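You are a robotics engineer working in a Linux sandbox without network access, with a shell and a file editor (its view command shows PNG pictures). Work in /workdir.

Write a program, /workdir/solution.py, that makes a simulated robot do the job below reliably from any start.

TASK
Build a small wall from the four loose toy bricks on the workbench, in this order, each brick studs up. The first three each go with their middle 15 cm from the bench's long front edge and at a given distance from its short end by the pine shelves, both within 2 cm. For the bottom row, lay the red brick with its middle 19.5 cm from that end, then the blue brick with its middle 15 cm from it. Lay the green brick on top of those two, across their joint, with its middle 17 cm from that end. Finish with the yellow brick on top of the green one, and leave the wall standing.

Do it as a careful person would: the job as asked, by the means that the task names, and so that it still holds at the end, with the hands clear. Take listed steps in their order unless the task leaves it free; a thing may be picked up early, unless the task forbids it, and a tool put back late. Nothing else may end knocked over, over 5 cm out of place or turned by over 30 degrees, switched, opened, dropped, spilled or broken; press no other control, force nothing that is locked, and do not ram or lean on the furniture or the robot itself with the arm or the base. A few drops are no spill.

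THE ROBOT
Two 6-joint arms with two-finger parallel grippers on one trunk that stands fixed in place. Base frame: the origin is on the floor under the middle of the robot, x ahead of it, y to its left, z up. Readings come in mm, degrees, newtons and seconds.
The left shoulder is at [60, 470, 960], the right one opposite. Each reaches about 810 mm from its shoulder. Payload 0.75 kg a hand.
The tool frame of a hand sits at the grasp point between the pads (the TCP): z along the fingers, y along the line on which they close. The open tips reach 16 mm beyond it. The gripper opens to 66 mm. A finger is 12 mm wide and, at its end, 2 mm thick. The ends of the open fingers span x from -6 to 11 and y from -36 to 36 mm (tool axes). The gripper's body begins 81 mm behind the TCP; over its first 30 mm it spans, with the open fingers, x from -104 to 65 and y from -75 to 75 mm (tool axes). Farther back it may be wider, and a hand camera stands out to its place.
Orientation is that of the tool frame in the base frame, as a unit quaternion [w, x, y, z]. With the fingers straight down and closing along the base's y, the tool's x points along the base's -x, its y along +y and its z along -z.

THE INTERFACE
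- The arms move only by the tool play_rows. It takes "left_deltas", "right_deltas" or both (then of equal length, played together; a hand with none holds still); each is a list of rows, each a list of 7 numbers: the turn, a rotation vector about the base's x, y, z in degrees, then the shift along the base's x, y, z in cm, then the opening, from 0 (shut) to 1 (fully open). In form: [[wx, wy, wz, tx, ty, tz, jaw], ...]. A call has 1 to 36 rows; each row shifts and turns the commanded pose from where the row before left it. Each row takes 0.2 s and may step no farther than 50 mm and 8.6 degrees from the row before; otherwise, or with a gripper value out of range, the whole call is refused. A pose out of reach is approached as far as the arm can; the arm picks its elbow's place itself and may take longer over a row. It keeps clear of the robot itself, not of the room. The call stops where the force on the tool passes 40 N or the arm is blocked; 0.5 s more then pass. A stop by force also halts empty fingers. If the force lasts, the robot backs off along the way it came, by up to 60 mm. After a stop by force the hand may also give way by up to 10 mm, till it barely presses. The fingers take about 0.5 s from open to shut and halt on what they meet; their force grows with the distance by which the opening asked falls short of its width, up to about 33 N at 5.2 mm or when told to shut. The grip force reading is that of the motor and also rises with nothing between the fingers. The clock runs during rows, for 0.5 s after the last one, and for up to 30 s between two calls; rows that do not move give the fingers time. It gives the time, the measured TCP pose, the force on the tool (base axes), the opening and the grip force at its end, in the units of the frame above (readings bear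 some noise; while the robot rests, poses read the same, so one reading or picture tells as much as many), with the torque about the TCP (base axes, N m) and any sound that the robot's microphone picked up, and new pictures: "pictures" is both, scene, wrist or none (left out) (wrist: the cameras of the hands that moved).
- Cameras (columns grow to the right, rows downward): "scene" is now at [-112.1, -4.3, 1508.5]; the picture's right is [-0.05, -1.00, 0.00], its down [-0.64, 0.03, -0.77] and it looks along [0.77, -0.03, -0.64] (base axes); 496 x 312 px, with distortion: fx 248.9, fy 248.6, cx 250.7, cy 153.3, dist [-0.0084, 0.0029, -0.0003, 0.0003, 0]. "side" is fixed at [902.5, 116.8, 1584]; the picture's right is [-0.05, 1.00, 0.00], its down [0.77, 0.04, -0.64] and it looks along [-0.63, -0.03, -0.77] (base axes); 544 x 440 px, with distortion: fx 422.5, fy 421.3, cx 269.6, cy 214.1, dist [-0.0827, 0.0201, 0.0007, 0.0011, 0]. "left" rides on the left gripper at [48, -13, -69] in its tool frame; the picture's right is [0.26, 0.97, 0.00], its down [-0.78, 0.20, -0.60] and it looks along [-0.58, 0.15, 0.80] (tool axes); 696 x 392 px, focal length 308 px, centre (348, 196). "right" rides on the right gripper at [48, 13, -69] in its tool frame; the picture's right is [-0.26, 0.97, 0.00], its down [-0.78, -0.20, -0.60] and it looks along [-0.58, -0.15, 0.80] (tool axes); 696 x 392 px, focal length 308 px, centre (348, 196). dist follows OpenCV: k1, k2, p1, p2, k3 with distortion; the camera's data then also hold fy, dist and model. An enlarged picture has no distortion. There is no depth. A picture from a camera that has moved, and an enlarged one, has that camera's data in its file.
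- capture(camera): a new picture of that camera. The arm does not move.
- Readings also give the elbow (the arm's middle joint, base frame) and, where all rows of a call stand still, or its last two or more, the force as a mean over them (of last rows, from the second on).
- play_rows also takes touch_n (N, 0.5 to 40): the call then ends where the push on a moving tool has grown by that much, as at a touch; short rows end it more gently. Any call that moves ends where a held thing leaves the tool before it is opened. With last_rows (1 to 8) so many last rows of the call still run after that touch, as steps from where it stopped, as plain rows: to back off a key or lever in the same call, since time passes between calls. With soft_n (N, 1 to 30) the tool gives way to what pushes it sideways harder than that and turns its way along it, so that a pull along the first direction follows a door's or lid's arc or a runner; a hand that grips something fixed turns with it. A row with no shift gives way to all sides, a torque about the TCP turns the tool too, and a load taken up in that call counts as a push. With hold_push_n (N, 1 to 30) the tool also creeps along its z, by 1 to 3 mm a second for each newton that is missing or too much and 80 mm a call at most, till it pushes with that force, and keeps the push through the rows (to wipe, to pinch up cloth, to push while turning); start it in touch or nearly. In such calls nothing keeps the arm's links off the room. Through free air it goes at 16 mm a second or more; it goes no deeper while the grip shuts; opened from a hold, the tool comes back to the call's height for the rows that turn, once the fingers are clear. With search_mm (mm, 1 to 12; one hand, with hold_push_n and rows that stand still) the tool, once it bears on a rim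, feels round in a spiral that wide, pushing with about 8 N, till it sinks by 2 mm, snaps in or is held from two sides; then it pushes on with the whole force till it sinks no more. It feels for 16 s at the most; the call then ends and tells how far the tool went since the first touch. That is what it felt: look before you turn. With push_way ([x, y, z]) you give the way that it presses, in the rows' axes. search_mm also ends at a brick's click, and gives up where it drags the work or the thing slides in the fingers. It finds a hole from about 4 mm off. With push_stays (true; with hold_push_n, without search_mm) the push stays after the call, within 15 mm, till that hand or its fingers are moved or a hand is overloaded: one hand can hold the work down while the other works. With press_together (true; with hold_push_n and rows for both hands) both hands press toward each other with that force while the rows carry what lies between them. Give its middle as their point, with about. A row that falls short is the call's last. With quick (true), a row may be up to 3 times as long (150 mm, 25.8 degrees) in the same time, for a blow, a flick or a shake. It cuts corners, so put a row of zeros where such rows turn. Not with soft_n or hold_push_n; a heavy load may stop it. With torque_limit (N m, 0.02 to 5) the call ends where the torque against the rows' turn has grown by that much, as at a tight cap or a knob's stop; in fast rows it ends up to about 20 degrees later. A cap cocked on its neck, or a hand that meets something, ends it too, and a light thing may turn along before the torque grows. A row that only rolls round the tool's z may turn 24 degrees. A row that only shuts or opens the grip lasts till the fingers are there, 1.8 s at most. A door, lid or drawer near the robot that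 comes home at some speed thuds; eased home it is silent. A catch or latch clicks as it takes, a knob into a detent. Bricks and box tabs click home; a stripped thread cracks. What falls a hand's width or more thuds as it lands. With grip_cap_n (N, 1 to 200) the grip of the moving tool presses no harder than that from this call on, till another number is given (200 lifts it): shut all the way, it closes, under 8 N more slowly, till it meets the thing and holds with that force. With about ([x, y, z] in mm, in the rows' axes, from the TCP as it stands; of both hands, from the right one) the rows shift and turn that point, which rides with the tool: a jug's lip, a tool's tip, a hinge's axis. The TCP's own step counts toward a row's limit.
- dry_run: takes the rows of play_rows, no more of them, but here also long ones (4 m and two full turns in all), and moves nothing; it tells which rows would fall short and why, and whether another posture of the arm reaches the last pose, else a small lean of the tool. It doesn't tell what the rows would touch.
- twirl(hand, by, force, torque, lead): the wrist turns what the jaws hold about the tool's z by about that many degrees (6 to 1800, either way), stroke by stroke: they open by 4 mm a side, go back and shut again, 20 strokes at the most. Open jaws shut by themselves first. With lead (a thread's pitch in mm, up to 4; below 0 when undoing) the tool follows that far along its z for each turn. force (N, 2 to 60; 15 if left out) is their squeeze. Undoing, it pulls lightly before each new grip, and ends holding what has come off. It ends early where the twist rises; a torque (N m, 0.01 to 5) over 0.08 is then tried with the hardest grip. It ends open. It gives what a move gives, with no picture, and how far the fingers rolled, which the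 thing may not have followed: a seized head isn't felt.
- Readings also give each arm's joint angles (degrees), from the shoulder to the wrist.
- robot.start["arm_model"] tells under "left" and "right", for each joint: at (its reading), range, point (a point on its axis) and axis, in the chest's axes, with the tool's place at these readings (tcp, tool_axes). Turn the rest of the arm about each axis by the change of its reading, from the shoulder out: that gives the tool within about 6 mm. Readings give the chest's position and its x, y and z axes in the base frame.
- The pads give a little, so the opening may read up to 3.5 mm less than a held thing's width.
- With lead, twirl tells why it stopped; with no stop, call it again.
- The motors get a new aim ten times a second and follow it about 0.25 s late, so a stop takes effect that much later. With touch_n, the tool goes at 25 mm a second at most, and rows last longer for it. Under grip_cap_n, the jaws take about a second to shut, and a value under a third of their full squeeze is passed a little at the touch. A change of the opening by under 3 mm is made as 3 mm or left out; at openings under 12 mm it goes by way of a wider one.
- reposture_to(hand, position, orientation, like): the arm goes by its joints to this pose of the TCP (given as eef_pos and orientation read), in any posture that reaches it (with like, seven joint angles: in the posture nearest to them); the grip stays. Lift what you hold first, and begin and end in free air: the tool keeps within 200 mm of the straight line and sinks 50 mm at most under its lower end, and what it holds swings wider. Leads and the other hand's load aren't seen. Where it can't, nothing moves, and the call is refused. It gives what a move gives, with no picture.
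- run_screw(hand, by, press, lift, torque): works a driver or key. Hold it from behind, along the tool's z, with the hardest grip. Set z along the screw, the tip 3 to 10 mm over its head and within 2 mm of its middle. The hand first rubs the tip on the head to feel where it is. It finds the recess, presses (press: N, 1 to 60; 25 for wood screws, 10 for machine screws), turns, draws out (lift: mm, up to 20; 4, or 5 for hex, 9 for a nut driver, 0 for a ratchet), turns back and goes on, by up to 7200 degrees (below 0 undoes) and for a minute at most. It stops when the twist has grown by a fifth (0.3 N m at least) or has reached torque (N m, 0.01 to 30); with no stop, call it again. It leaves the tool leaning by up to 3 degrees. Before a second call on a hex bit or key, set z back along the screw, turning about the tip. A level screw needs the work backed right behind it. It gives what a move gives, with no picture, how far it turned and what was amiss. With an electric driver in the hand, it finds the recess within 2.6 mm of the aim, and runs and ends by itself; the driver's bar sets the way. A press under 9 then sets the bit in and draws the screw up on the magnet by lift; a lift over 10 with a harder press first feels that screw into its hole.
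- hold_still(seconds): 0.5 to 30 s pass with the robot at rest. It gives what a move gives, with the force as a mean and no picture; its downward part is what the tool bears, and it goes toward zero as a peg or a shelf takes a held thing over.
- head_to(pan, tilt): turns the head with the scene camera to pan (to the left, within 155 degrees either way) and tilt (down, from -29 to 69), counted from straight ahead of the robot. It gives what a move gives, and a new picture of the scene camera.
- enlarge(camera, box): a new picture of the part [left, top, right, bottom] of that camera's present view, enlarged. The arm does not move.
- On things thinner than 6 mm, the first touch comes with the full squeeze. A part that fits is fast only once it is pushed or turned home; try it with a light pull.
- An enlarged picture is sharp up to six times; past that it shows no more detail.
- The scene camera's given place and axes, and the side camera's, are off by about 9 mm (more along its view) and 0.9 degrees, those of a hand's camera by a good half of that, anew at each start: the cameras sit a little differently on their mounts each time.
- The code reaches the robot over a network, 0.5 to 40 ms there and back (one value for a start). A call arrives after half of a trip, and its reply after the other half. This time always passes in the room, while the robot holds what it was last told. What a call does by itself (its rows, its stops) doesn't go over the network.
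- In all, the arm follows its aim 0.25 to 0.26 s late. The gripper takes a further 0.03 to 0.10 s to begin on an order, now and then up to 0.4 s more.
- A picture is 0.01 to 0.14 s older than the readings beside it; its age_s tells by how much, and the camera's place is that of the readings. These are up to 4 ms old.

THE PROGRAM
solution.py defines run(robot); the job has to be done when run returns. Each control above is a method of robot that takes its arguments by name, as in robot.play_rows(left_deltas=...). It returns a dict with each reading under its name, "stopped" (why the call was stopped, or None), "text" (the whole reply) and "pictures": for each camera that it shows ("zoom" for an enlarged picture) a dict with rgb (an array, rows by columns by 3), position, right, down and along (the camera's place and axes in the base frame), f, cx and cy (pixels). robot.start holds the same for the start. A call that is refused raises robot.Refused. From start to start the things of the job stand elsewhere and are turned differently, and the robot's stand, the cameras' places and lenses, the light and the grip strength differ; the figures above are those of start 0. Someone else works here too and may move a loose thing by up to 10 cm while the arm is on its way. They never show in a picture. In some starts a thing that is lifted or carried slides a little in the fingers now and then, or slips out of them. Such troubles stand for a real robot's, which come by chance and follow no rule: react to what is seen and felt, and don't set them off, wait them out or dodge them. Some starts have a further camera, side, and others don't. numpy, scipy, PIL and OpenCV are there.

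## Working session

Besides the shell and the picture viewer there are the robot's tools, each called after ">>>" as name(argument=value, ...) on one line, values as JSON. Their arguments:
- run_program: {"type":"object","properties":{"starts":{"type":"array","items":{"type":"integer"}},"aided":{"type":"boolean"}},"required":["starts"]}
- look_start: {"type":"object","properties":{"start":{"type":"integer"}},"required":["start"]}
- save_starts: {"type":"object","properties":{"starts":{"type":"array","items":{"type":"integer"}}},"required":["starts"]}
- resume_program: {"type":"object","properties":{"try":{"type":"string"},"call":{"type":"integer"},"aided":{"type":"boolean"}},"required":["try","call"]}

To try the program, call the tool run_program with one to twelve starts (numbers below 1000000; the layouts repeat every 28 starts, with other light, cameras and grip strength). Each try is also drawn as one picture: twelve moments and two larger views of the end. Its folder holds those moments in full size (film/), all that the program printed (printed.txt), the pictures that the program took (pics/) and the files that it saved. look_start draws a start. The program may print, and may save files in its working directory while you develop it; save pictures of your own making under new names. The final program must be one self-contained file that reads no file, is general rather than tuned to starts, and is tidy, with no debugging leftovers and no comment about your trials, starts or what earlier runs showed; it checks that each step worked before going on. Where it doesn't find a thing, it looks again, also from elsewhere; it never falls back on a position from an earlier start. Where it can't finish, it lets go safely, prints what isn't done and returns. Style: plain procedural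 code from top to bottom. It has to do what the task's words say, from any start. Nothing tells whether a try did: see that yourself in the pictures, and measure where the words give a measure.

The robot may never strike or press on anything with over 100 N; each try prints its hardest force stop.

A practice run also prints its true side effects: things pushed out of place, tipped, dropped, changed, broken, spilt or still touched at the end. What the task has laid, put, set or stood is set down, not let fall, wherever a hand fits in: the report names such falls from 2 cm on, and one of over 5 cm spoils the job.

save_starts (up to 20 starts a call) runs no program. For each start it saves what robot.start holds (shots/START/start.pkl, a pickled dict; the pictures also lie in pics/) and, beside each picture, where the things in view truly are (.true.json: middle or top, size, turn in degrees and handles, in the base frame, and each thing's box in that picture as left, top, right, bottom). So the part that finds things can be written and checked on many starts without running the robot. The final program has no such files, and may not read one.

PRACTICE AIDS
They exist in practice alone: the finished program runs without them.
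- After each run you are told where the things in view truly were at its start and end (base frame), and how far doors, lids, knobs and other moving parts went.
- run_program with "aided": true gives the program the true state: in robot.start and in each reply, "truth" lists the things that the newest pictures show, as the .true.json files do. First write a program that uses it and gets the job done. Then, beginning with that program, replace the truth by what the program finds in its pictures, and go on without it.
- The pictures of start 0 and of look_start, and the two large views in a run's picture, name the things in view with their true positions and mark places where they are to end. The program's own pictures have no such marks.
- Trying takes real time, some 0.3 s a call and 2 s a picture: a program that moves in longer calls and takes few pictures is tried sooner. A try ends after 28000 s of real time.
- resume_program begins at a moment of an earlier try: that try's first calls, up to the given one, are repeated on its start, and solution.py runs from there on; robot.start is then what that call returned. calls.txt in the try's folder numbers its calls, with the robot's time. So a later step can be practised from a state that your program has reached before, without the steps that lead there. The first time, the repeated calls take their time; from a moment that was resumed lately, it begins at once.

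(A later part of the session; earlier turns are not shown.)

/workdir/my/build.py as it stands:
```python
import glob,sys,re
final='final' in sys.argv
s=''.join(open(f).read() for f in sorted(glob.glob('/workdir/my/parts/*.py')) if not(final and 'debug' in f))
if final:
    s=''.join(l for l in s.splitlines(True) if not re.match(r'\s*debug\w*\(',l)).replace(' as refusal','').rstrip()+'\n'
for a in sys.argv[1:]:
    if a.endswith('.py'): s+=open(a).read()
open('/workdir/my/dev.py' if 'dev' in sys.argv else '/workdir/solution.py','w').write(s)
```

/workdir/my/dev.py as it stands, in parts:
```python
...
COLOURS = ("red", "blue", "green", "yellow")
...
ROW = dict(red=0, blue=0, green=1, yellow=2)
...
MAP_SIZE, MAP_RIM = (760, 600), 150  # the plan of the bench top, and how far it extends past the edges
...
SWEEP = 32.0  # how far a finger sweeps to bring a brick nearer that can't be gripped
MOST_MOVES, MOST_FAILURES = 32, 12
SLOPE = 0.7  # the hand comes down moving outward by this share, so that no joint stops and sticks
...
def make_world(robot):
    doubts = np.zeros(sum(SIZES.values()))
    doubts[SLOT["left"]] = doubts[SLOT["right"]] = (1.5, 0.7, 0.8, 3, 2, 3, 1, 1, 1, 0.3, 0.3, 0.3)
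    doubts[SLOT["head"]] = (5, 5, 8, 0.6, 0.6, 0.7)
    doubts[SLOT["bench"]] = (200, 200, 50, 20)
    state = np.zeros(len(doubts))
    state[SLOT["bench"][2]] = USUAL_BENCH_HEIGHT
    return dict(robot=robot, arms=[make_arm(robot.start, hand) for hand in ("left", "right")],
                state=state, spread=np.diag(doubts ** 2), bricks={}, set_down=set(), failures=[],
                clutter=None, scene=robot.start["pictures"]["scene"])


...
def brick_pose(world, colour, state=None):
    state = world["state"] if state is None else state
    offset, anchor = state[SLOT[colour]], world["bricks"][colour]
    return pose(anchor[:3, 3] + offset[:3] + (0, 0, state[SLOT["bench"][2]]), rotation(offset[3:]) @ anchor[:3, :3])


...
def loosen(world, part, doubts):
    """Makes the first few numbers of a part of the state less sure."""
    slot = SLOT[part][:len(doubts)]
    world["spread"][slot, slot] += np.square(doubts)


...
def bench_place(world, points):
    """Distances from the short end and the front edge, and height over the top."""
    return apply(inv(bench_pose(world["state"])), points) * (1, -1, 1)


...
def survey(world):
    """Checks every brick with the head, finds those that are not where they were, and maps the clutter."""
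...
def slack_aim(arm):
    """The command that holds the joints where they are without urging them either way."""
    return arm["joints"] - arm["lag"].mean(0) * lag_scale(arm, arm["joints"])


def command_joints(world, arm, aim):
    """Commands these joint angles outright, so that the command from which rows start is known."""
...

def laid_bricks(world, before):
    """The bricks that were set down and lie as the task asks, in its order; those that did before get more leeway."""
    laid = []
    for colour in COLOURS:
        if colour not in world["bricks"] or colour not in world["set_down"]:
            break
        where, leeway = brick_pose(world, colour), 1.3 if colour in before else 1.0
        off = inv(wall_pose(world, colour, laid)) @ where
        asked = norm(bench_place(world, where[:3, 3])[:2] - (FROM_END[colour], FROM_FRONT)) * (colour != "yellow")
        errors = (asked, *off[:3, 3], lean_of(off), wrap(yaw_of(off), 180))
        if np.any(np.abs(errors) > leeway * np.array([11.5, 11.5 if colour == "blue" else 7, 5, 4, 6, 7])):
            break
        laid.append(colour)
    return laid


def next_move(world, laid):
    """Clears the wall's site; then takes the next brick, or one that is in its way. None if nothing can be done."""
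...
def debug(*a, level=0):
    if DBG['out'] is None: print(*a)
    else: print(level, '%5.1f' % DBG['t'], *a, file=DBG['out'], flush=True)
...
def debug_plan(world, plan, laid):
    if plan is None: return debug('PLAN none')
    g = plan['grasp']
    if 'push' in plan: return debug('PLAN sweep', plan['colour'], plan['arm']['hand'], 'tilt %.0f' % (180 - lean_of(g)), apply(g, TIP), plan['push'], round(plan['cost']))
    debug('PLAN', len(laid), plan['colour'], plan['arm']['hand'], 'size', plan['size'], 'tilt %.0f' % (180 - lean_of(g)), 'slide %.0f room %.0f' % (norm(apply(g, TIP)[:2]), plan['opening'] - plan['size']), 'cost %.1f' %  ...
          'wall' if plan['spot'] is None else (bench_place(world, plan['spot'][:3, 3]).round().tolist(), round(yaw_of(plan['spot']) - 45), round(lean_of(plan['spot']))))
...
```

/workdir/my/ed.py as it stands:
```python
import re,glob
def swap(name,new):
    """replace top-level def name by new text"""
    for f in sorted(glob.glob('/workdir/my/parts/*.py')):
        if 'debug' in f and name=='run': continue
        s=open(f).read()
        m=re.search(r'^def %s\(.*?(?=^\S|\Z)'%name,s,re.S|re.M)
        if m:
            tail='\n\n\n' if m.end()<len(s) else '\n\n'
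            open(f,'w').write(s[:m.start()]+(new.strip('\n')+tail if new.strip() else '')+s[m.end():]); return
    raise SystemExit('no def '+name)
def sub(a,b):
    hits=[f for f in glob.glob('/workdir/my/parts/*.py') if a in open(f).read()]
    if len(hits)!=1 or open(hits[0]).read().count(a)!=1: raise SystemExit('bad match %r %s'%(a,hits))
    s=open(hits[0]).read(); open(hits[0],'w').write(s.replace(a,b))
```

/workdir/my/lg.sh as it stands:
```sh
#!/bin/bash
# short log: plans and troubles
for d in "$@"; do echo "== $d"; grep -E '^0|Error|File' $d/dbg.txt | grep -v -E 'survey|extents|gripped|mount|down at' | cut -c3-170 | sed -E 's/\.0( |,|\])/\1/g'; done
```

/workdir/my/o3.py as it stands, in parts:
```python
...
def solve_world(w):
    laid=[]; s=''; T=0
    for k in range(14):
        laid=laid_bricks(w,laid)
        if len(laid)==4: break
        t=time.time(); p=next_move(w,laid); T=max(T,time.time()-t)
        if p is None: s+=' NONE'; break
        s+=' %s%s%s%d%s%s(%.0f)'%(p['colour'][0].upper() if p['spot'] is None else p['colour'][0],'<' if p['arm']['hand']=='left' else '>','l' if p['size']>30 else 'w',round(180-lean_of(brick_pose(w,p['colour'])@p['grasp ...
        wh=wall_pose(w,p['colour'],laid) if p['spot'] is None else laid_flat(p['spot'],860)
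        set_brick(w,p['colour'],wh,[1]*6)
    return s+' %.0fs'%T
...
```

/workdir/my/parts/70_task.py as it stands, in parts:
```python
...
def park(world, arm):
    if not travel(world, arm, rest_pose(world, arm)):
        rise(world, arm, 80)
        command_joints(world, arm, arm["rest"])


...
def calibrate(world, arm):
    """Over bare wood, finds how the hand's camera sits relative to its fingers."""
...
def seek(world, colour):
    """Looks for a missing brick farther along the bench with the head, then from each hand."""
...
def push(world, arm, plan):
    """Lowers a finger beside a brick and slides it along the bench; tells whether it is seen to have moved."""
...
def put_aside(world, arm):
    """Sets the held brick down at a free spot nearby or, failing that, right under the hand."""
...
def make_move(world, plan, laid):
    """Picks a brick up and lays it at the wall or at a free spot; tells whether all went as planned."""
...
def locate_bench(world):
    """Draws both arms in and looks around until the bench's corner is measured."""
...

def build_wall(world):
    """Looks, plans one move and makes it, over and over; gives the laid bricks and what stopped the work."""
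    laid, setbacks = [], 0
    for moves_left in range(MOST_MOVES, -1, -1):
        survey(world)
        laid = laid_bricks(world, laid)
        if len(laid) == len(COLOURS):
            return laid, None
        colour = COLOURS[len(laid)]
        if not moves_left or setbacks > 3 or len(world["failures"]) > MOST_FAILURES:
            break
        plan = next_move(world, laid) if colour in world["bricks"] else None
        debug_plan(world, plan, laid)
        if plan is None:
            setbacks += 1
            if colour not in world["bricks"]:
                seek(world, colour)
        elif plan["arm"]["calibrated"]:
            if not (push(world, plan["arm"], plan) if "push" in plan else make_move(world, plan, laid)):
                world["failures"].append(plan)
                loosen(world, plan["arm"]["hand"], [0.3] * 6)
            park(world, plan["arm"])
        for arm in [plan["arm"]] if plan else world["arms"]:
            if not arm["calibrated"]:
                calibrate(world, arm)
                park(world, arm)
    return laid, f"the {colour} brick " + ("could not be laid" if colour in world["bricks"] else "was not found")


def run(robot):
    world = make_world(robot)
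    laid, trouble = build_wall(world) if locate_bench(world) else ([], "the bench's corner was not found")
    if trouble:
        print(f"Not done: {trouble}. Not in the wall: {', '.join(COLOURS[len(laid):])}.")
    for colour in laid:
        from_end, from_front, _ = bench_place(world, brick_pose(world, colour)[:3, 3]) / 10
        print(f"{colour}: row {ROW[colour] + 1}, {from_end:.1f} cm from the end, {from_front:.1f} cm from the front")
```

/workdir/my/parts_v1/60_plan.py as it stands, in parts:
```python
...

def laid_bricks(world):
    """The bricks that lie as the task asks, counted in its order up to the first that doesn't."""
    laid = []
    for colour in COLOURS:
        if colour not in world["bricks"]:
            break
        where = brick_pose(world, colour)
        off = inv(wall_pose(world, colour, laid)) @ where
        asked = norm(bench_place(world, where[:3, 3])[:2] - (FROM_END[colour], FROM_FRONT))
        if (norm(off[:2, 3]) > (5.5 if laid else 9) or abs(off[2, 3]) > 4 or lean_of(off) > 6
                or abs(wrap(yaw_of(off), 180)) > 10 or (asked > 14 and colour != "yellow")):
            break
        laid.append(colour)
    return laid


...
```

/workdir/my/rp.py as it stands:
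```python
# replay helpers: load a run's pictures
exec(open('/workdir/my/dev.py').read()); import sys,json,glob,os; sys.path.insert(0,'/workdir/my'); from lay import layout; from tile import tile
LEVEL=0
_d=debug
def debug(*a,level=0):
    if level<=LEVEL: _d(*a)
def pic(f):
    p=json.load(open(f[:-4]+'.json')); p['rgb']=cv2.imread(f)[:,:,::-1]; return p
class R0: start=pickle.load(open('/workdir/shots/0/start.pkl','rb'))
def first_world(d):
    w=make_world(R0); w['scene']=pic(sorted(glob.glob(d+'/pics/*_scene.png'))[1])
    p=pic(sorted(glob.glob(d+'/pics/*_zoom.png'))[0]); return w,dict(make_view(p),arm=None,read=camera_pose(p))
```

```bash
cd /workdir && python3 my/build.py dev && time python3 my/o3.py 2>&1 | tail -40
```

```text
 0 r<w35(4) R<l15(0) B<l30(0) G<l15(0) Y<l15(0) 2s
 1 R<l25(0) B<l25(0) G<l25(0) Y<l25(0) 1s
 2 R<l25(0) B>w35(1) G<l25(0) Y<l25(0) 1s
 3 r<w25(3) R<l20(0) B<l15(0) G<l15(0) Y<l20(0) 2s
 4 r<w30(3) R<l25(0) B<l25(1) G<l25(0) Y<l25(0) 2s
 5 R<l25(0) B>w35(1) G<l30(1) Y<l25(0) 1s
 6 R<l40(3) B>w35(1) g<w20(3) G<l25(0) Y<l25(0) 2s
 7 R<l20(0) B<l15(0) G<l15(0) Y<l15(0) 1s
 8 r<w45(6) R<l25(0) b>l25(3) B<l15(0) G<l15(0) Y<l15(0) 2s
 9 R<l30(0) B>w35(1) G<l25(0) Y<l25(0) 1s
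10 R>w45(3) b>l35(5) B>w35(1) G<l35(2) y<w30(4) Y<l35(2) 2s
11 R<l40(3) b>l30(4) B<l25(0) G<l25(1) Y<l25(0) 2s
12 r<w25(3) R<l15(0) B<l15(0) G<l20(0) Y<l15(0) 2s
13 R<l30(0) B>w45(4) G<l25(0) Y<l25(0) 2s
14 r<w45k(9) R<l25(0) B<l25(0) g<w25(3) G<l25(0) Y<l25(0) 7s
15 R<l15(0) B<l35(2) G<l15(0) Y<l15(0) 1s
16 R<l35(1) B>w40(3) G<l50(6) Y<l35(2) 2s
17 r<w20(3) R<l25(0) b>l45(6) B<l25(0) G<l25(0) Y<l25(1) 2s
18 R<l25(0) B<l40(2) g<w20(3) G<l25(0) Y<l30(0) 1s
19 R<l30(0) B<l25(0) G<l15(0) Y<l20(0) 1s
20 r<w50sk(11) R<l25(0) b>l25(4) B<l25(0) G<l25(0) Y<l25(0) 7s
21 R<l15(0) B<l20(0) G<l15(0) Y<l20(0) 1s
22 R>w55sk(14) B>w45(4) G<l40(2) Y<l40(2) 6s
23 r<w25(3) R<l25(0) b<w45(6) B<l25(0) G<l25(0) Y<l25(0) 2s
24 b<l25(3) r<w20(3) R<l25(0) B<l25(0) G<l25(0) Y<l25(0) 1s
25 R<l25(0) B<l25(0) G<l25(0) Y<l25(0) 1s
26 R<l40(2) B<l45s(7) G<l25(1) Y<l25(0) 1s
27 R<l25(0) B<l25(0) G<l20(0) Y<l20(0) 1s
real	1m19.506s
user	2m29.319s
sys	0m3.912s
```

```bash
cd /workdir && cat > my/t.py <<'EOF'
import sys; sys.path.insert(0,'/workdir/my')
from ed import *
sub('''set_down=set(), failures=[],
                clutter=None, scene=robot.start["pictures"]["scene"])''','''set_down=set(), laid=[], failures=[],
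                clutter=np.zeros(MAP_SIZE, np.uint8), scene=robot.start["pictures"]["scene"])''')
sub('def laid_bricks(world, before):','def laid_bricks(world):')
sub('1.3 if colour in before else 1.0','1.3 if colour in world["laid"] else 1.0')
swap('build_wall','''
def build_wall(world):
    """Looks, plans one move and makes it, over and over; gives what stopped the work, or None once it is done."""
    setbacks = 0
    for moves_left in range(MOST_MOVES, -1, -1):
        survey(world)
        laid = world["laid"] = laid_bricks(world)
        if len(laid) == len(COLOURS):
            return None
        colour = COLOURS[len(laid)]
        if not moves_left or setbacks > MOST_SETBACKS or len(world["failures"]) > MOST_FAILURES:
            break
        plan = next_move(world, laid) if colour in world["bricks"] else None
        debug_plan(world, plan, laid)
        if plan is None:
            setbacks += 1
            if colour not in world["bricks"]:
                seek(world, colour)
        elif plan["arm"]["calibrated"]:
            if not (push(world, plan["arm"], plan) if "push" in plan else make_move(world, plan, laid)):
                world["failures"].append(plan)
                loosen(world, plan["arm"]["hand"], [0.3] * 6)
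            park(world, plan["arm"])
        for arm in [plan["arm"]] if plan else world["arms"]:
            if not arm["calibrated"]:
                calibrate(world, arm)
                park(world, arm)
    return f"the {colour} brick " + ("could not be laid" if colour in world["bricks"] else "was not found")


def withdraw(world):
    """Sets down what a hand still holds and draws the arms in, as far as the robot allows."""
    for arm in world["arms"]:
        try:
            command_joints(world, arm, slack_aim(arm))
            if arm["held"]:
                put_aside(world, arm)
            park(world, arm)
        except world["robot"].Refused:
            print(f"The {arm['hand']} hand could not be cleared.")
''')
swap('run','''
def run(robot):
    world = make_world(robot)
    try:
        trouble = build_wall(world) if locate_bench(world) else "the bench's corner was not found"
    except robot.Refused as error:
        trouble = f"the robot refused a call ({error})"
        withdraw(world)
    if trouble:
        print(f"Not done: {trouble}. Not in the wall: {', '.join(COLOURS[len(world['laid']):])}.")
        return
    for colour in COLOURS:
        from_end, from_front, _ = bench_place(world, brick_pose(world, colour)[:3, 3]) / 10
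        print(f"{colour}: row {ROW[colour] + 1}, {from_end:.1f} cm from the end, {from_front:.1f} cm from the front")
''')
sub('MOST_MOVES, MOST_FAILURES = 32, 12','MOST_MOVES, MOST_FAILURES, MOST_SETBACKS = 32, 12, 3')
EOF
cp -r my/parts my/parts_v3 && python3 my/t.py && sed -i 's/laid=laid_bricks(w,laid)/laid=w["laid"]=laid_bricks(w)/' my/o3.py && grep -n "laid_bricks" my/*.py | grep -v -E 'good_|dev' ; tail -20 my/parts/70_task.py
```

```text
my/o3.py:11:        laid=w["laid"]=laid_bricks(w)
my/t.py:6:sub('def laid_bricks(world, before):','def laid_bricks(world):')
my/t.py:14:        laid = world["laid"] = laid_bricks(world)
                put_aside(world, arm)
            park(world, arm)
        except world["robot"].Refused:
            print(f"The {arm['hand']} hand could not be cleared.")


def run(robot):
    world = make_world(robot)
    try:
        trouble = build_wall(world) if locate_bench(world) else "the bench's corner was not found"
    except robot.Refused as error:
        trouble = f"the robot refused a call ({error})"
        withdraw(world)
    if trouble:
        print(f"Not done: {trouble}. Not in the wall: {', '.join(COLOURS[len(world['laid']):])}.")
        return
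    for colour in COLOURS:
        from_end, from_front, _ = bench_place(world, brick_pose(world, colour)[:3, 3]) / 10
        print(f"{colour}: row {ROW[colour] + 1}, {from_end:.1f} cm from the end, {from_front:.1f} cm from the front")
```

```bash
cd /workdir && cat > my/t.py <<'EOF'
import sys; sys.path.insert(0,'/workdir/my')
from ed import *
sub('''        plan = next_move(world, laid) if colour in world["bricks"] else None
        debug_plan(world, plan, laid)
        if plan is None:
            setbacks += 1
            if colour not in world["bricks"]:
                seek(world, colour)
''','''        if colour not in world["bricks"]:
            seek(world, colour)
        plan = next_move(world, laid) if colour in world["bricks"] else None
        debug_plan(world, plan, laid)
        if plan is None:
            setbacks += 1
''')
EOF
python3 my/t.py
cat > my/x_seek.py <<'EOF'

_find, _sight, _lay = find_brick, sight_brick, lay
def blind(world, view, colour): return view['arm'] is None and colour in ('red', 'blue', 'green') and colour not in world['set_down']
def find_brick(world, view, colour, elsewhere=False): return False if blind(world, view, colour) else _find(world, view, colour, elsewhere)
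def sight_brick(world, view, colour): return False if blind(world, view, colour) else _sight(world, view, colour)
def lay(world, arm, goal, colours):
    if arm['held'] == 'yellow': debug('INJECT refusal'); world['robot'].play_rows(left_deltas=[[0, 0, 0, 9, 0, 0, 1]])
    return _lay(world, arm, goal, colours)
_seek = seek
def seek(world, colour): debug('SEEK', colour); _seek(world, colour); debug('SOUGHT', colour in world['bricks'])
EOF
python3 my/build.py my/x_seek.py
```

```text
(no output)
```

>>> run_program(starts=[1,2,14,22], aided=true)

```text
start 1: the program ran to its end; ended at 470 s after 257 calls; force stops 0; side effects: none; picture: runs/036_start1/film.png
truly, at the start (base frame, mm): building block middle [485.0, 187.0, 867.0], turned 16.0 degrees; bare front strip of the workbench top [1131.0, 679.0, 860.0], turned -135.0 degrees; building block middle [386.0, 44.0, 867.0], turned 118.0 degrees; building block middle [531.0, 141.0, 867.0], turned -82.0 degrees; building block middle [481.0, 98.0, 867.0], turned 174.0 degrees; wood screw middle [583.0, -166.0, 898.0], slid to 0.0 (shut 0.0, open 15.0); batten with a screw middle [583.0, -166.0, 877.0], turned -135.0 degrees; orange-banded battery pack middle [624.0, -58.0, 885.0], turned -135.0 degrees; cordless driver chuck middle [659.0, -211.0, 885.0], turned to 0.0 degrees (shut 0.0, open 360.0); cordless driver trigger middle [675.0, -135.0, 885.0], slid to -0.0 (shut 0.0, open 8.0); cordless driver middle [674.0, -129.0, 885.0], turned -135.0 degrees
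truly, at the end (base frame, mm): building block middle [544.0, 58.0, 867.0], turned -135.0 degrees; bare front strip of the workbench top [1131.0, 679.0, 860.0], turned -135.0 degrees; building block middle [514.0, 23.0, 867.0], turned 45.0 degrees; building block middle [530.0, 39.0, 881.0], turned -135.0 degrees; building block middle [467.0, 100.0, 867.0], turned -136.0 degrees; wood screw middle [583.0, -166.0, 898.0], slid to 0.0 (shut 0.0, open 15.0); batten with a screw middle [583.0, -166.0, 877.0], turned -135.0 degrees
truly, parts that move: wood screw slides from 0 (shut) to 15 (open) mm: 0 at the start, 0 to 0 on the way, 0 at the end; cordless driver chuck turns from 0 (shut) to 360 (open) degrees: 0 at the start, 0 to 0 on the way, 0 at the end; cordless driver trigger slides from 0 (shut) to 8 (open) mm: -0 at the start, -0 to -0 on the way, -0 at the end; bench drawer marked drivers slides from 0 (shut) to 464 (open) mm: 0 at the start, 0 to 0 on the way, 0 at the end; battery charger drain key slides from 0 (shut) to 3 (open) mm: -0 at the start, -0 to -0 on the way, -0 at the end
Not done: the robot refused a call (row 1 steps farther than a row can; nothing moved). Not in the wall: yellow.

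start 2: the program ran to its end; ended at 318 s after 189 calls; force stops 0; side effects: none; picture: runs/036_start2/film.png
truly, at the start (base frame, mm): building block middle [614.0, 228.0, 867.0], turned 74.0 degrees; building block middle [447.0, -4.0, 867.0], turned -81.0 degrees; building block middle [433.0, 143.0, 867.0], turned 12.0 degrees; building block middle [483.0, 73.0, 867.0], turned 65.0 degrees; wood screw middle [583.0, -166.0, 898.0], slid to 0.0 (shut 0.0, open 15.0); batten with a screw middle [583.0, -166.0, 877.0], turned -135.0 degrees; orange-banded battery pack middle [624.0, -58.0, 885.0], turned -135.0 degrees; cordless driver trigger middle [675.0, -135.0, 885.0], slid to -0.0 (shut 0.0, open 8.0); cordless driver chuck middle [659.0, -211.0, 885.0], turned to 0.0 degrees (shut 0.0, open 360.0)
truly, at the end (base frame, mm): building block middle [547.0, 56.0, 867.0], turned 45.0 degrees; bare front strip of the workbench top [1131.0, 679.0, 860.0], turned -135.0 degrees; building block middle [516.0, 27.0, 867.0], turned -134.0 degrees; building block middle [531.0, 41.0, 881.0], turned 45.0 degrees; building block middle [471.0, 98.0, 867.0], turned 45.0 degrees; wood screw middle [583.0, -166.0, 898.0], slid to 0.0 (shut 0.0, open 15.0); batten with a screw middle [583.0, -166.0, 877.0], turned -135.0 degrees
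truly, parts that move: wood screw slides from 0 (shut) to 15 (open) mm: 0 at the start, 0 to 0 on the way, 0 at the end; cordless driver trigger slides from 0 (shut) to 8 (open) mm: -0 at the start, -0 to -0 on the way, -0 at the end; cordless driver chuck turns from 0 (shut) to 360 (open) degrees: 0 at the start, 0 to 0 on the way, 0 at the end; bench drawer marked drivers slides from 0 (shut) to 464 (open) mm: 0 at the start, 0 to 0 on the way, 0 at the end; battery charger drain key slides from 0 (shut) to 3 (open) mm: -0 at the start, -0 to -0 on the way, -0 at the end; battery tester test key slides from 0 (shut) to 3 (open) mm: -0 at the start, -0 to -0 on the way, -0 at the end
Not done: the robot refused a call (row 1 steps farther than a row can; nothing moved). Not in the wall: yellow.

start 14: the program ran to its end; ended at 400 s after 233 calls; force stops 0; side effects: none; picture: runs/036_start14/film.png
truly, at the start (base frame, mm): building block middle [686.0, 165.0, 867.0], turned -66.0 degrees; building block middle [402.0, 88.0, 867.0], turned -151.0 degrees; building block middle [640.0, 241.0, 867.0], turned -12.0 degrees; building block middle [449.0, 136.0, 867.0], turned -134.0 degrees; wood screw middle [619.0, -131.0, 898.0], slid to 0.0 (shut 0.0, open 15.0); batten with a screw middle [619.0, -131.0, 877.0], turned -135.0 degrees; orange-banded battery pack middle [659.0, -23.0, 885.0], turned -135.0 degrees
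truly, at the end (base frame, mm): building block middle [579.0, 93.0, 867.0], turned -135.0 degrees; bare front strip of the workbench top [1167.0, 714.0, 860.0], turned -135.0 degrees; building block middle [546.0, 62.0, 867.0], turned -135.0 degrees; building block middle [563.0, 77.0, 881.0], turned 45.0 degrees; building block middle [441.0, 76.0, 867.0], turned -105.0 degrees; wood screw middle [619.0, -131.0, 898.0], slid to 0.0 (shut 0.0, open 15.0); batten with a screw middle [619.0, -131.0, 877.0], turned -135.0 degrees
truly, parts that move: wood screw slides from 0 (shut) to 15 (open) mm: 0 at the start, 0 to 0 on the way, 0 at the end; cordless driver trigger slides from 0 (shut) to 8 (open) mm: -0 at the start, -0 to -0 on the way, -0 at the end; bench drawer marked drivers slides from 0 (shut) to 464 (open) mm: 0 at the start, 0 to 0 on the way, 0 at the end; battery charger drain key slides from 0 (shut) to 3 (open) mm: -0 at the start, -0 to -0 on the way, -0 at the end; cordless driver chuck turns from 0 (shut) to 360 (open) degrees: 0 at the start, 0 to 0 on the way, 0 at the end; battery tester test key slides from 0 (shut) to 3 (open) mm: -0 at the start, -0 to -0 on the way, -0 at the end
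Not done: the robot refused a call (row 1 steps farther than a row can; nothing moved). Not in the wall: yellow.

start 22: the program ran to its end; ended at 219 s after 142 calls; force stops 0; side effects: none; picture: runs/036_start22/film.png
truly, at the start (base frame, mm): building block middle [653.0, 0.0, 867.0], turned -146.0 degrees; bare front strip of the workbench top [1202.0, 679.0, 860.0], turned -135.0 degrees; building block middle [576.0, -49.0, 867.0], turned -137.0 degrees; building block middle [650.0, 196.0, 867.0], turned 17.0 degrees; building block middle [520.0, 48.0, 867.0], turned 72.0 degrees; wood screw middle [654.0, -166.0, 898.0], slid to 0.0 (shut 0.0, open 15.0); batten with a screw middle [654.0, -166.0, 877.0], turned -135.0 degrees; orange-banded battery pack middle [695.0, -58.0, 885.0], turned -135.0 degrees; cordless driver chuck middle [730.0, -211.0, 885.0], turned to 0.0 degrees (shut 0.0, open 360.0); cordless driver trigger middle [746.0, -135.0, 885.0], slid to -0.0 (shut 0.0, open 8.0)
truly, at the end (base frame, mm): building block middle [653.0, 0.0, 867.0], turned -146.0 degrees; bare front strip of the workbench top [1202.0, 679.0, 860.0], turned -135.0 degrees; building block middle [576.0, -49.0, 867.0], turned -137.0 degrees; building block middle [650.0, 196.0, 867.0], turned 17.0 degrees; building block middle [520.0, 48.0, 867.0], turned 72.0 degrees
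truly, parts that move: wood screw slides from 0 (shut) to 15 (open) mm: 0 at the start, 0 to 0 on the way, 0 at the end; cordless driver chuck turns from 0 (shut) to 360 (open) degrees: 0 at the start, 0 to 0 on the way, 0 at the end; cordless driver trigger slides from 0 (shut) to 8 (open) mm: -0 at the start, -0 to -0 on the way, -0 at the end; bench drawer marked drivers slides from 0 (shut) to 464 (open) mm: 0 at the start, 0 to 0 on the way, 0 at the end; battery charger drain key slides from 0 (shut) to 3 (open) mm: -0 at the start, -0 to -0 on the way, -0 at the end
Not done: the red brick was not found. Not in the wall: red, blue, green, yellow.
```

```bash
cd /workdir && my/lg.sh runs/036_start1 runs/036_start22
```

```text
== runs/036_start1
  0 SEEK red
 22.7 REFOUND red [246.1  14.   -0. ] 0
 30.2 SOUGHT True
 30.2 PLAN 0 red left size 20 tilt 15 slide 8 room 13 cost 17.2 ([50, 120, 0], 61, 0)
 77.1 PLAN 0 red right size 20 tilt 45 slide 0 room 13 cost 3.5 wall
 87.9 REFOUND blue [73.3 46.8 -0. ] 0
 96 PLAN 0 red right size 20 tilt 45 slide 0 room 13 cost 3.5 wall
107.6 PICK: seen False [ 0.1 -0.4  0.2 -0.1 -0.  -0. ]
107.6 MOVE FAILED None 32.9
117.7 PLAN 0 red right size 20 tilt 45 slide 0 room 13 cost 4.2 wall
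131.8 PICK: seen False [ 0.1 -0.   0.1 -0.  -0.   0. ]
131.8 MOVE FAILED None 32.9
141.9 PLAN 0 red right size 20 tilt 45 slide 0 room 13 cost 4.9 wall
153.4 PICK: seen False [ 0.1 -0.   0.1 -0.  -0.   0. ]
153.4 MOVE FAILED None 32.9
163.3 PLAN 0 red right size 20 tilt 45 slide 0 room 13 cost 5.6 wall
177.2 PICK: seen False [ 0.  0.  0. -0. -0.  0.]
177.2 MOVE FAILED None 32.9
187.4 PLAN 0 red right size 20 tilt 20 slide 0 room 13 cost 6.3 ([80, 220, 0], -209, 0)
193.9 REFOUND blue [72.5 47.  -0. ] 0
230.9 PLAN 0 red right size 20 tilt 45 slide 0 room 13 cost 6.2 wall
251.6 REFOUND green [245.9  81.   -0. ] 0
274.2 SEEK blue
284.3 REFOUND green [244.7  81.1   0. ] 0
294.9 REFOUND blue [72.5 47.7 -0. ] 0
302.7 SOUGHT True
302.7 PLAN 1 blue left size 40 tilt 25 slide 0 room 13 cost 3.6 wall
352.2   pushed [ 0.5  1.2  0.3  0.1 -0.3 -0.2] [ 15.5 -18.6  -1.9]
361.4 SEEK green
371.7 REFOUND green [243.8  80.8   0. ] 0
379 SOUGHT True
379 PLAN 2 green left size 40 tilt 25 slide 0 room 13 cost 3.6 wall
427.6 PLAN 3 yellow left size 40 tilt 25 slide 0 room 13 cost 0.2 wall
443.6 INJECT refusal
470.2 cpu 122
== runs/036_start22
  0 SEEK red
 32.1 REFOUND green [317.9  75.2  -0. ] 0
 55 REFOUND blue [ 93.  199.3   0. ] 0
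 74.3 SOUGHT False
 74.3 PLAN none
 74.3 SEEK red
 88.6 REFOUND green [318.7  75.9  -0. ] 0
107.8 REFOUND blue [ 92.3 197.7   0. ] 0
122.3 SOUGHT False
122.3 PLAN none
122.3 SEEK red
136.4 REFOUND green [318.8  76.2  -0. ] 0
155.8 REFOUND blue [ 91.8 197.8   0. ] 0
170.1 SOUGHT False
170.1 PLAN none
170.1 SEEK red
184.3 REFOUND green [318.8  76.2  -0. ] 0
204.3 REFOUND blue [ 91.6 197.9  -0. ] 0
219.4 SOUGHT False
219.4 PLAN none
219.4 cpu 44
```

View /workdir/runs/036_start22/film.png

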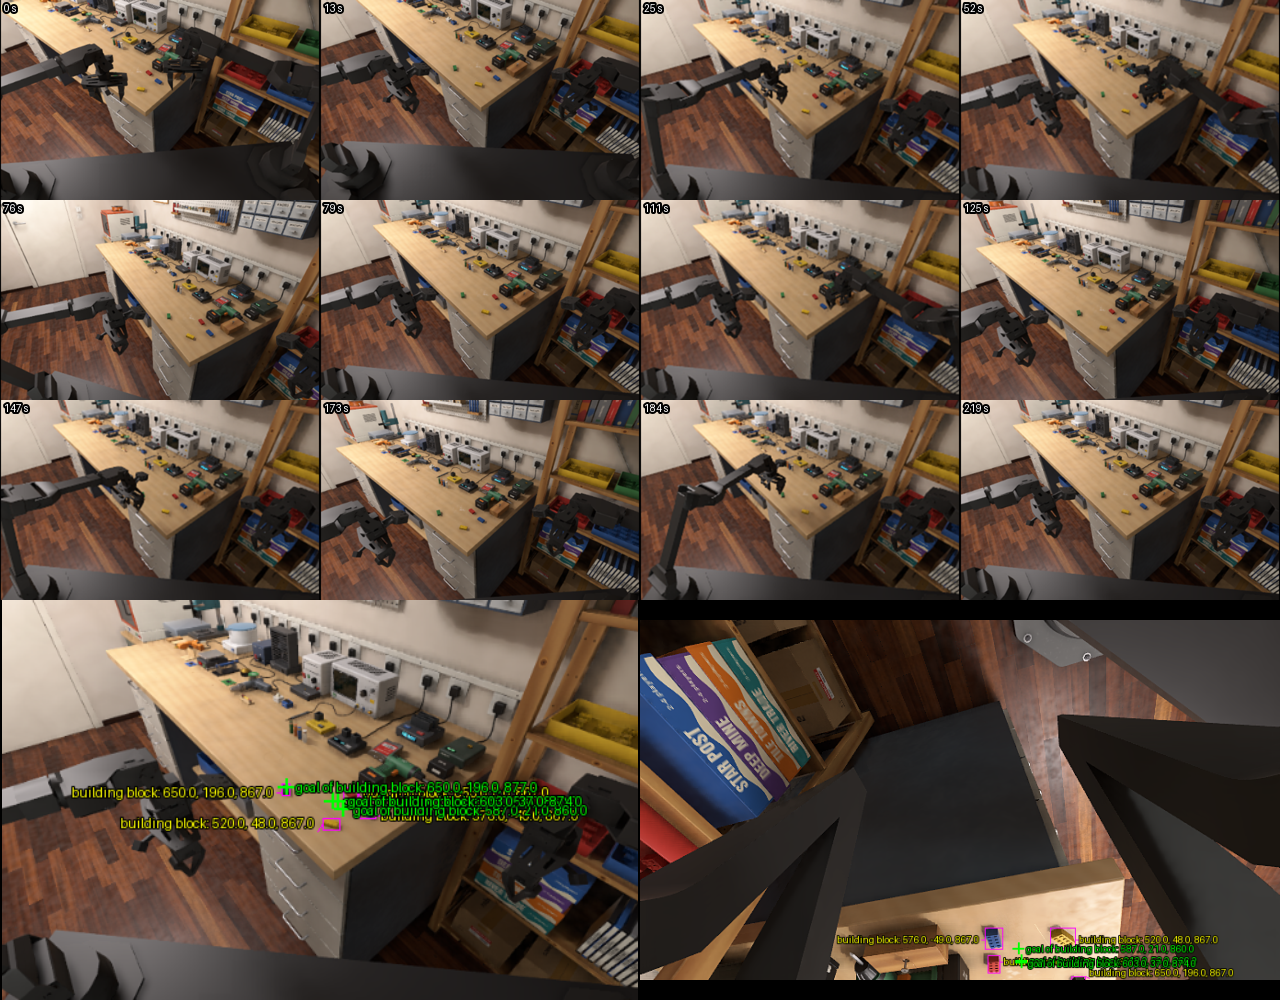

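```bash
cd /workdir && cat my/win.sh; my/win.sh 036_start1 77 135 2 | cut -c1-170 | head -120
```

```text
#!/bin/bash
awk -v a=$2 -v b=$3 -v l=${4:-2} '$2>=a && $2<=b && $1<=l' runs/$1/dbg.txt | cut -c3-200 | sed -E "s/ +/ /g; s/'//g; s/bench, //"
 77.1 fit sight red (0.98, 63, 77)
 77.1 view 11
 77.1 surprise [head, red] 1.6 [ 3.5 0.1 -1.3 0.4 0.5 0.3]
 77.1 fit sight yellow (0.96, 50, 72)
 77.1 view 12
 77.1 surprise [head, yellow] 0.4 [ 0.8 -0.2 -1.5 -0.1 0.1 0.1]
 77.1 view 13
 77.1 survey 13 bench [299.6 30.7 863.1 45.6] r [ 48. 121.7 0. ] 60/0 y [178.7 76. 0. ] -51/0
 77.1 PLAN 0 red right size 20.0 tilt 45 slide 0 room 13 cost 3.5 wall
 87.9 mount right [ 4.1 -4.7 -3.3 0.2 -0. 0.1]
 87.9 fit sight yellow (0.95, 36, 27)
 87.9 surprise [right, yellow] 2.7 [ 14.2 -22.2 -12.3 -0.7 0. -3.7]
 87.9 fit sight red (0.98, 52, 67)
 87.9 surprise [right, red] 0.9 [-0.7 -2.3 1.1 -0.3 -0.6 -1.1]
 87.9 fit recognise blue (0.91, 43, 46)
 87.9 surprise [right, blue] 1.3 [-0. -0. 0.3 0.7 1.6 -0. ]
 87.9 REFOUND blue [73.3 46.8 -0. ] 0
 87.9 view 14 y[178.8 76. ] r[ 48. 121.6] b[73.3 46.8]
 96.0 fit sight red (0.98, 63, 78)
 96.0 view 15
 96.0 surprise [head, red] 0.2 [ 1. 2.1 -2.7 0.3 0.6 0.2]
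 96.0 fit sight yellow (0.98, 51, 74)
 96.0 view 16
 96.0 surprise [head, yellow] 0.2 [ 0.7 0. -1.2 0.1 0.2 0.1]
 96.0 view 17
 96.0 survey 17 bench [299.5 30.7 862.8 45.5] r [ 48. 121.7 0. ] 60/0 y [178.7 75.9 0. ] -51/0
 96.0 PLAN 0 red right size 20.0 tilt 45 slide 0 room 13 cost 3.5 wall
102.5 fit sight yellow (0.97, 30, 16)
102.5 surprise [right, yellow] 1.4 [ 2.1 1.3 -0.3 1. -1. -1.6]
102.5 fit sight red (0.98, 56, 88)
102.5 surprise [right, red] 0.8 [-1. 0.6 -0.2 -0.7 0.2 0.1]
102.5 view 18 y[178.8 76. ] r[ 47.9 121.8]
102.5 pick 20 [ 6.8 9.2 -24.1 0.3 0.5 -0.5]
105.3 settle [-0.2 0.2 1.2 0.2 0.1 0.2] [-15.1 -12.4 2.3]
105.3 fit sight yellow None
105.3 fit sight red (0.99, 81, 86)
105.3 surprise [right, red] 0.7 [ 0.5 0.1 0.7 -0.4 0.3 -0.1]
105.3 view 19 y[178.7 76. ] r[ 47.9 121.8]
105.3 pick 20 [ 0.1 -0. 1.7 0.2 0.3 0.2]
105.3 pick 0 [ 4.2 6.2 -18.3 0.2 0.3 0.2]
107.6 settle [-0.5 0. 0.9 0.1 0.2 -0.2] [-15. -12.2 3.2]
107.6 fit sight yellow None
107.6 fit sight red None
107.6 fit recognise red None
107.6 view 20 y[178.7 76. ] r[ 47.9 121.8]
107.6 PICK: seen False [ 0.1 -0.4 0.2 -0.1 -0. -0. ]
107.6 MOVE FAILED None 32.9
117.7 fit sight red (1.0, 64, 78)
117.7 view 21
117.7 surprise [head, red] 0.2 [ 0.8 1.9 -2.4 0.4 0.7 0.3]
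117.7 fit sight yellow (0.98, 51, 74)
117.7 view 22
117.7 surprise [head, yellow] 0.1 [ 0.5 -0.1 -0.7 0. 0.2 0. ]
117.7 view 23
117.7 survey 23 bench [299.7 30.9 862.5 45.6] r [ 47.9 121.9 0. ] 60/0 y [178.7 76. -0. ] -51/0
117.7 PLAN 0 red right size 20.0 tilt 45 slide 0 room 13 cost 4.2 wall
124.3 fit sight yellow (0.97, 32, 18)
124.3 surprise [right, yellow] 2.1 [ 0.1 0.4 -0.4 0.9 -1.3 -1.7]
124.3 fit sight red (0.98, 57, 89)
124.3 surprise [right, red] 0.2 [-0.4 0. -0.2 -0.4 0.2 0. ]
124.3 view 24 y[178.6 76. ] r[ 47.9 121.9]
124.3 pick 20 [ 5.4 9.1 -24.2 0.2 0.3 -0.2]
127.0 settle [-0.5 -0.9 0.4 0.1 0.2 0.2] [-15. -11.9 2.4]
127.0 fit sight yellow None
127.0 fit sight red (0.91, 79, 78)
127.0 surprise [right, red] 0.5 [ 0.5 -0.1 0.7 -0.3 0.2 0. ]
127.0 fit recognise yellow None
127.0 view 25 y[178.6 76. ] r[ 47.9 121.9]
127.0 pick 20 [-0.5 -1.1 0.9 0.1 0.2 0.2]
127.0 pick 0 [ 3.7 5.1 -19.1 0.1 0.2 0.2]
131.8 settle [ 0.2 -0.3 0.5 0.1 -0.2 0.2] [-13.4 -9.9 3.5]
131.8 fit sight yellow None
131.8 fit sight red None
131.8 fit recognise red (0.66, 52, 46)
131.8 view 26 y[178.6 76. ] r[ 47.9 121.9]
131.8 PICK: seen False [ 0.1 -0. 0.1 -0. -0. 0. ]
131.8 MOVE FAILED None 32.9
```

```bash
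cd /workdir && cat my/crop.py; python3 my/crop.py 2 2 200 90 520 330 runs/036_start1/v019.jpg runs/036_start1/v020.jpg runs/036_start1/v025.jpg runs/036_start1/v026.jpg; ls runs/036_start1/pics | head -80 | tr '\n' ' '
```

```text
import sys,cv2,numpy as np,os
# crop.py cols scale x0 y0 x1 y1 files...
c=int(sys.argv[1]); s=float(sys.argv[2]); x0,y0,x1,y1=map(int,sys.argv[3:7]); ims=[]
for f in sys.argv[7:]:
    im=cv2.resize(cv2.imread(f)[y0:y1,x0:x1],None,fx=s,fy=s); cv2.putText(im,f[-16:-4],(2,12),0,.45,(255,255,255)); ims.append(im)
while len(ims)%c: ims.append(0*ims[0])
if os.path.exists('my/t1.png'): os.remove('my/t1.png')
cv2.imwrite('my/t1.png',np.vstack([np.hstack(ims[i:i+c]) for i in range(0,len(ims),c)]))
000_left.json 000_left.png 000_right.json 000_right.png 000_scene.json 000_scene.png 000_side.json 000_side.png 003_scene.json 003_scene.png 004_zoom.json 004_zoom.png 005_zoom.json 005_zoom.png 006_zoom.json 006_zoom.png 007_scene.json 007_scene.png 008_zoom.json 008_zoom.png 009_scene.json 009_scene.png 010_zoom.json 010_zoom.png 011_scene.json 011_scene.png 012_zoom.json 012_zoom.png 013_scene.json 013_scene.png 014_zoom.json 014_zoom.png 017_left.json 017_left.png 020_left.json 020_left.png 022_left.json 022_left.png 023_left.json 023_left.png 028_left.json 028_left.png 030_left.json 030_left.png 033_left.json 033_left.png 036_left.json 036_left.png 039_left.json 039_left.png 043_left.json 043_left.png 051_left.json 051_left.png 054_zoom.json 054_zoom.png 055_zoom.json 055_zoom.png 056_zoom.json 056_zoom.png 060_right.json 060_right.png 062_right.json 062_right.png 064_right.json 064_right.png 065_right.json 065_right.png 069_zoom.json 069_zoom.png 070_zoom.json 070_zoom.png 071_zoom.json 071_zoom.png 072_zoom.json 072_zoom.png 075_right.json 075_right.png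 077_right.json 077_right.png 
```

View /workdir/my/t1.png

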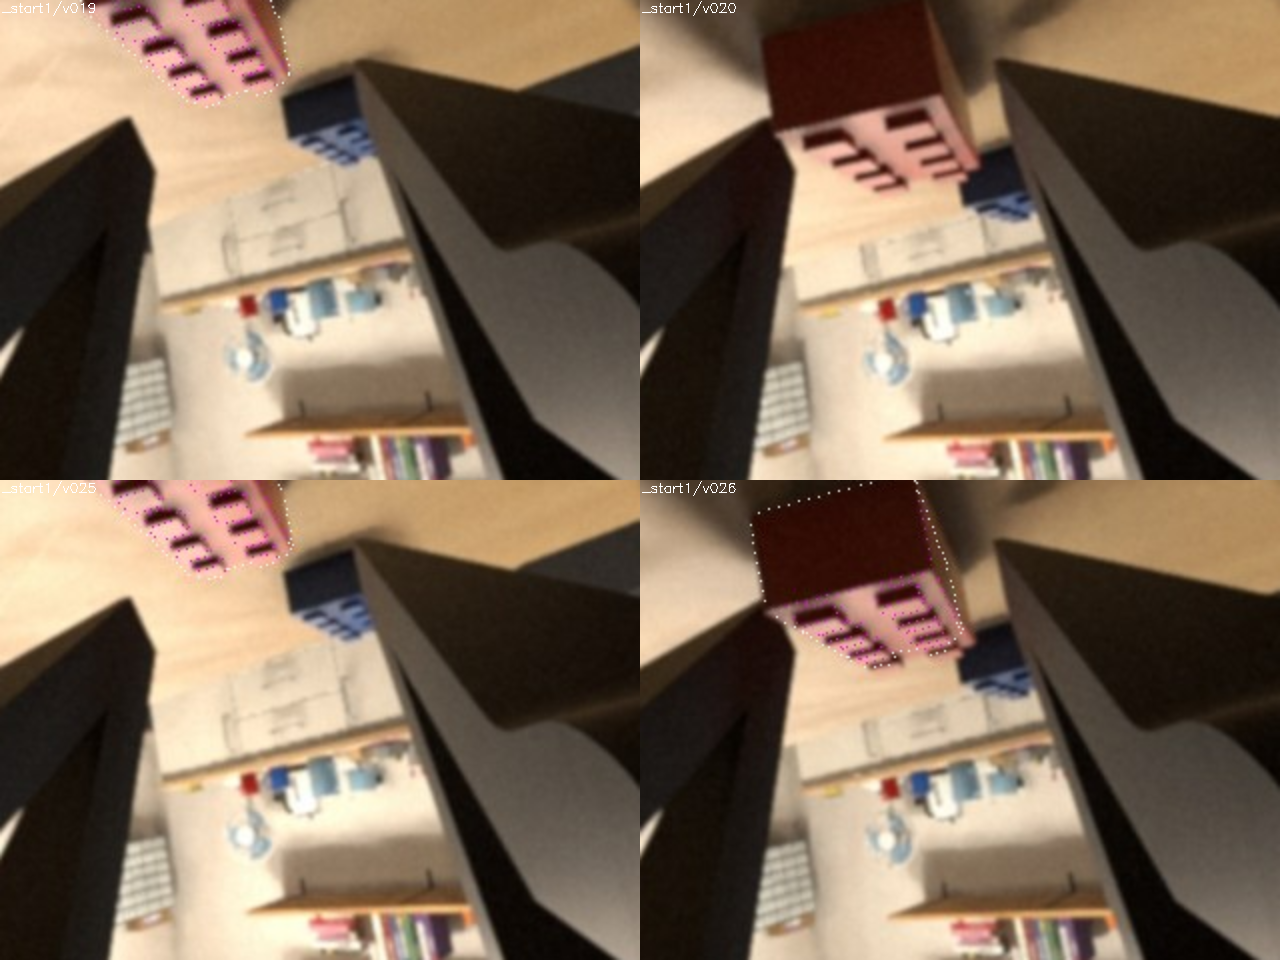

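```bash
cd /workdir && python3 my/build.py dev && cat my/rp.py && cat my/ev.py && grep -n "capture" runs/036_start1/calls.txt | sed -n 15,32p
```

```text
# replay helpers: load a run's pictures
exec(open('/workdir/my/dev.py').read()); import sys,json,glob,os; sys.path.insert(0,'/workdir/my'); from lay import layout; from tile import tile
LEVEL=0
_d=debug
def debug(*a,level=0):
    if level<=LEVEL: _d(*a)
def pic(f):
    p=json.load(open(f[:-4]+'.json')); p['rgb']=cv2.imread(f)[:,:,::-1]; return p
class R0: start=pickle.load(open('/workdir/shots/0/start.pkl','rb'))
def first_world(d):
    w=make_world(R0); w['scene']=pic(sorted(glob.glob(d+'/pics/*_scene.png'))[1])
    p=pic(sorted(glob.glob(d+'/pics/*_zoom.png'))[0]); return w,dict(make_view(p),arm=None,read=camera_pose(p))
exec(open(__import__('sys').argv[1]).read()); import sys
def debug(*a,**k): pass
C=pickle.load(open(sys.argv[2] if len(sys.argv)>2 else 'my/cases.pkl','rb'))
import json
def load(c):
    p=json.load(open(c['file'][:-4]+'.json')); p['rgb']=cv2.imread(c['file'])[:,:,::-1]; v=make_view(p)
    return v,[(BRICK,q) for q in c['others']]+[(solid(finger_pieces(c['width']-1,66,.7)),c['mount'])]
def held_old(v,c,grip,others):
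    fit=None; up=inv(c['mount'])[:3,:3]@c['up']
    for turn in [(0,0,0)]+[a*np.array([0,1,0]) for a in (12,-12,25,-25,40,-40)]+[a*up for a in (15,-15)]:
        fit=best_fit([fit,search_brick(v,c['colour'],[c['mount']@pose(TIP,rotation(turn))@pose(-TIP)@grip],(3,3,3,8,8,8),others)])
    return fit
def held(v,c,grip,others):
    if 'fit_held' in globals(): return fit_held(v,c['colour'],c['mount'],grip,others)
    return held_old(v,c,grip,others)
def sight(v,c,g,others):
    D=(4,4,2,2,2,4)
    return track_brick(v,c['colour'],g,D,others) if 'track_brick' in globals() else best_fit([search_brick(v,c['colour'],[g],D,others)])
def dev(a,b): return np.abs(apply(a,brick_points(14))-apply(b,brick_points(14))).max() if a is not None and b is not None else np.nan
def one(i):
    c=C[i]; v,others=load(c); rng=np.random.default_rng(i); P=lambda f: f and f['pose']; neg=None
    if c['held']:
        grip=inv(c['mount'])@c['guess']; f=held(v,c,grip,others)
        g=pose(TIP+rng.normal(0,2.5,3)*(1,0,1),rotation((0,rng.normal(0,12),0)))@pose(-TIP)@grip; f2=held(v,c,g,others)
    else:
        f=sight(v,c,c['guess'],others); f2=sight(v,c,nudged(f['pose'] if f else c['guess'],rng.normal(0,1,6)*(2.5,2.5,.7,.5,.5,3)),others)
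        a=rng.uniform(0,7); neg=sight(v,c,nudged(c['guess'],np.r_[rng.uniform(45,80)*np.array([np.cos(a),np.sin(a)]),0,0,0,0]),others)
    return dict(f=f,d=dev(P(f),c['guess']),f2=f2,d2=dev(P(f),P(f2)),neg=neg)
if __name__=='__main__':
    from multiprocessing import Pool
    cv2.setNumThreads(1)
    I=[i for i,c in enumerate(C) if c['held'] or c['old']=='None' or i%3==0]
    R=dict(zip(I,Pool().map(one,I,8))); pickle.dump(R,open('my/ev.pkl','wb'))
    for h in (True,False):
      for col in COLOURS:
        r=[R[i] for i in I if C[i]['held']==h and C[i]['colour']==col]; d=np.array([x['d'] for x in r]); d2=np.array([x['d2'] for x in r])
        print('held' if h else 'lying',col,len(r),'lost',np.isnan(d).sum(),'lost2',sum(x['f2'] is None for x in r),'dev',np.nanpercentile(d,[50,90,100]),'dev2',np.nanpercentile(d2,[50,90,100]),'>3:',(d2>3).sum(),'share',np.percentile([x['f']['share']*100 for x in r if x['f']],[2,10,50]).round(),'tint',np.percentile([x['f'].get('tint',0)*100 for x in r if x['f']],[0,5,50]).round(),'false',sum(x['neg'] is not None for x in r))
55:55 88.7 s capture
62:62 102.5 s capture
64:64 105.3 s capture
66:66 107.6 s capture
72:72 124.3 s capture
74:74 127.1 s capture
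76:76 131.9 s capture
82:82 148.4 s capture
84:84 151.2 s capture
86:86 153.5 s capture
92:92 169.8 s capture
94:94 172.6 s capture
97:97 177.2 s capture
103:103 194.0 s capture
105:105 198.4 s capture
107:107 201.0 s capture
110:110 205.4 s capture
112:112 212.6 s capture
```

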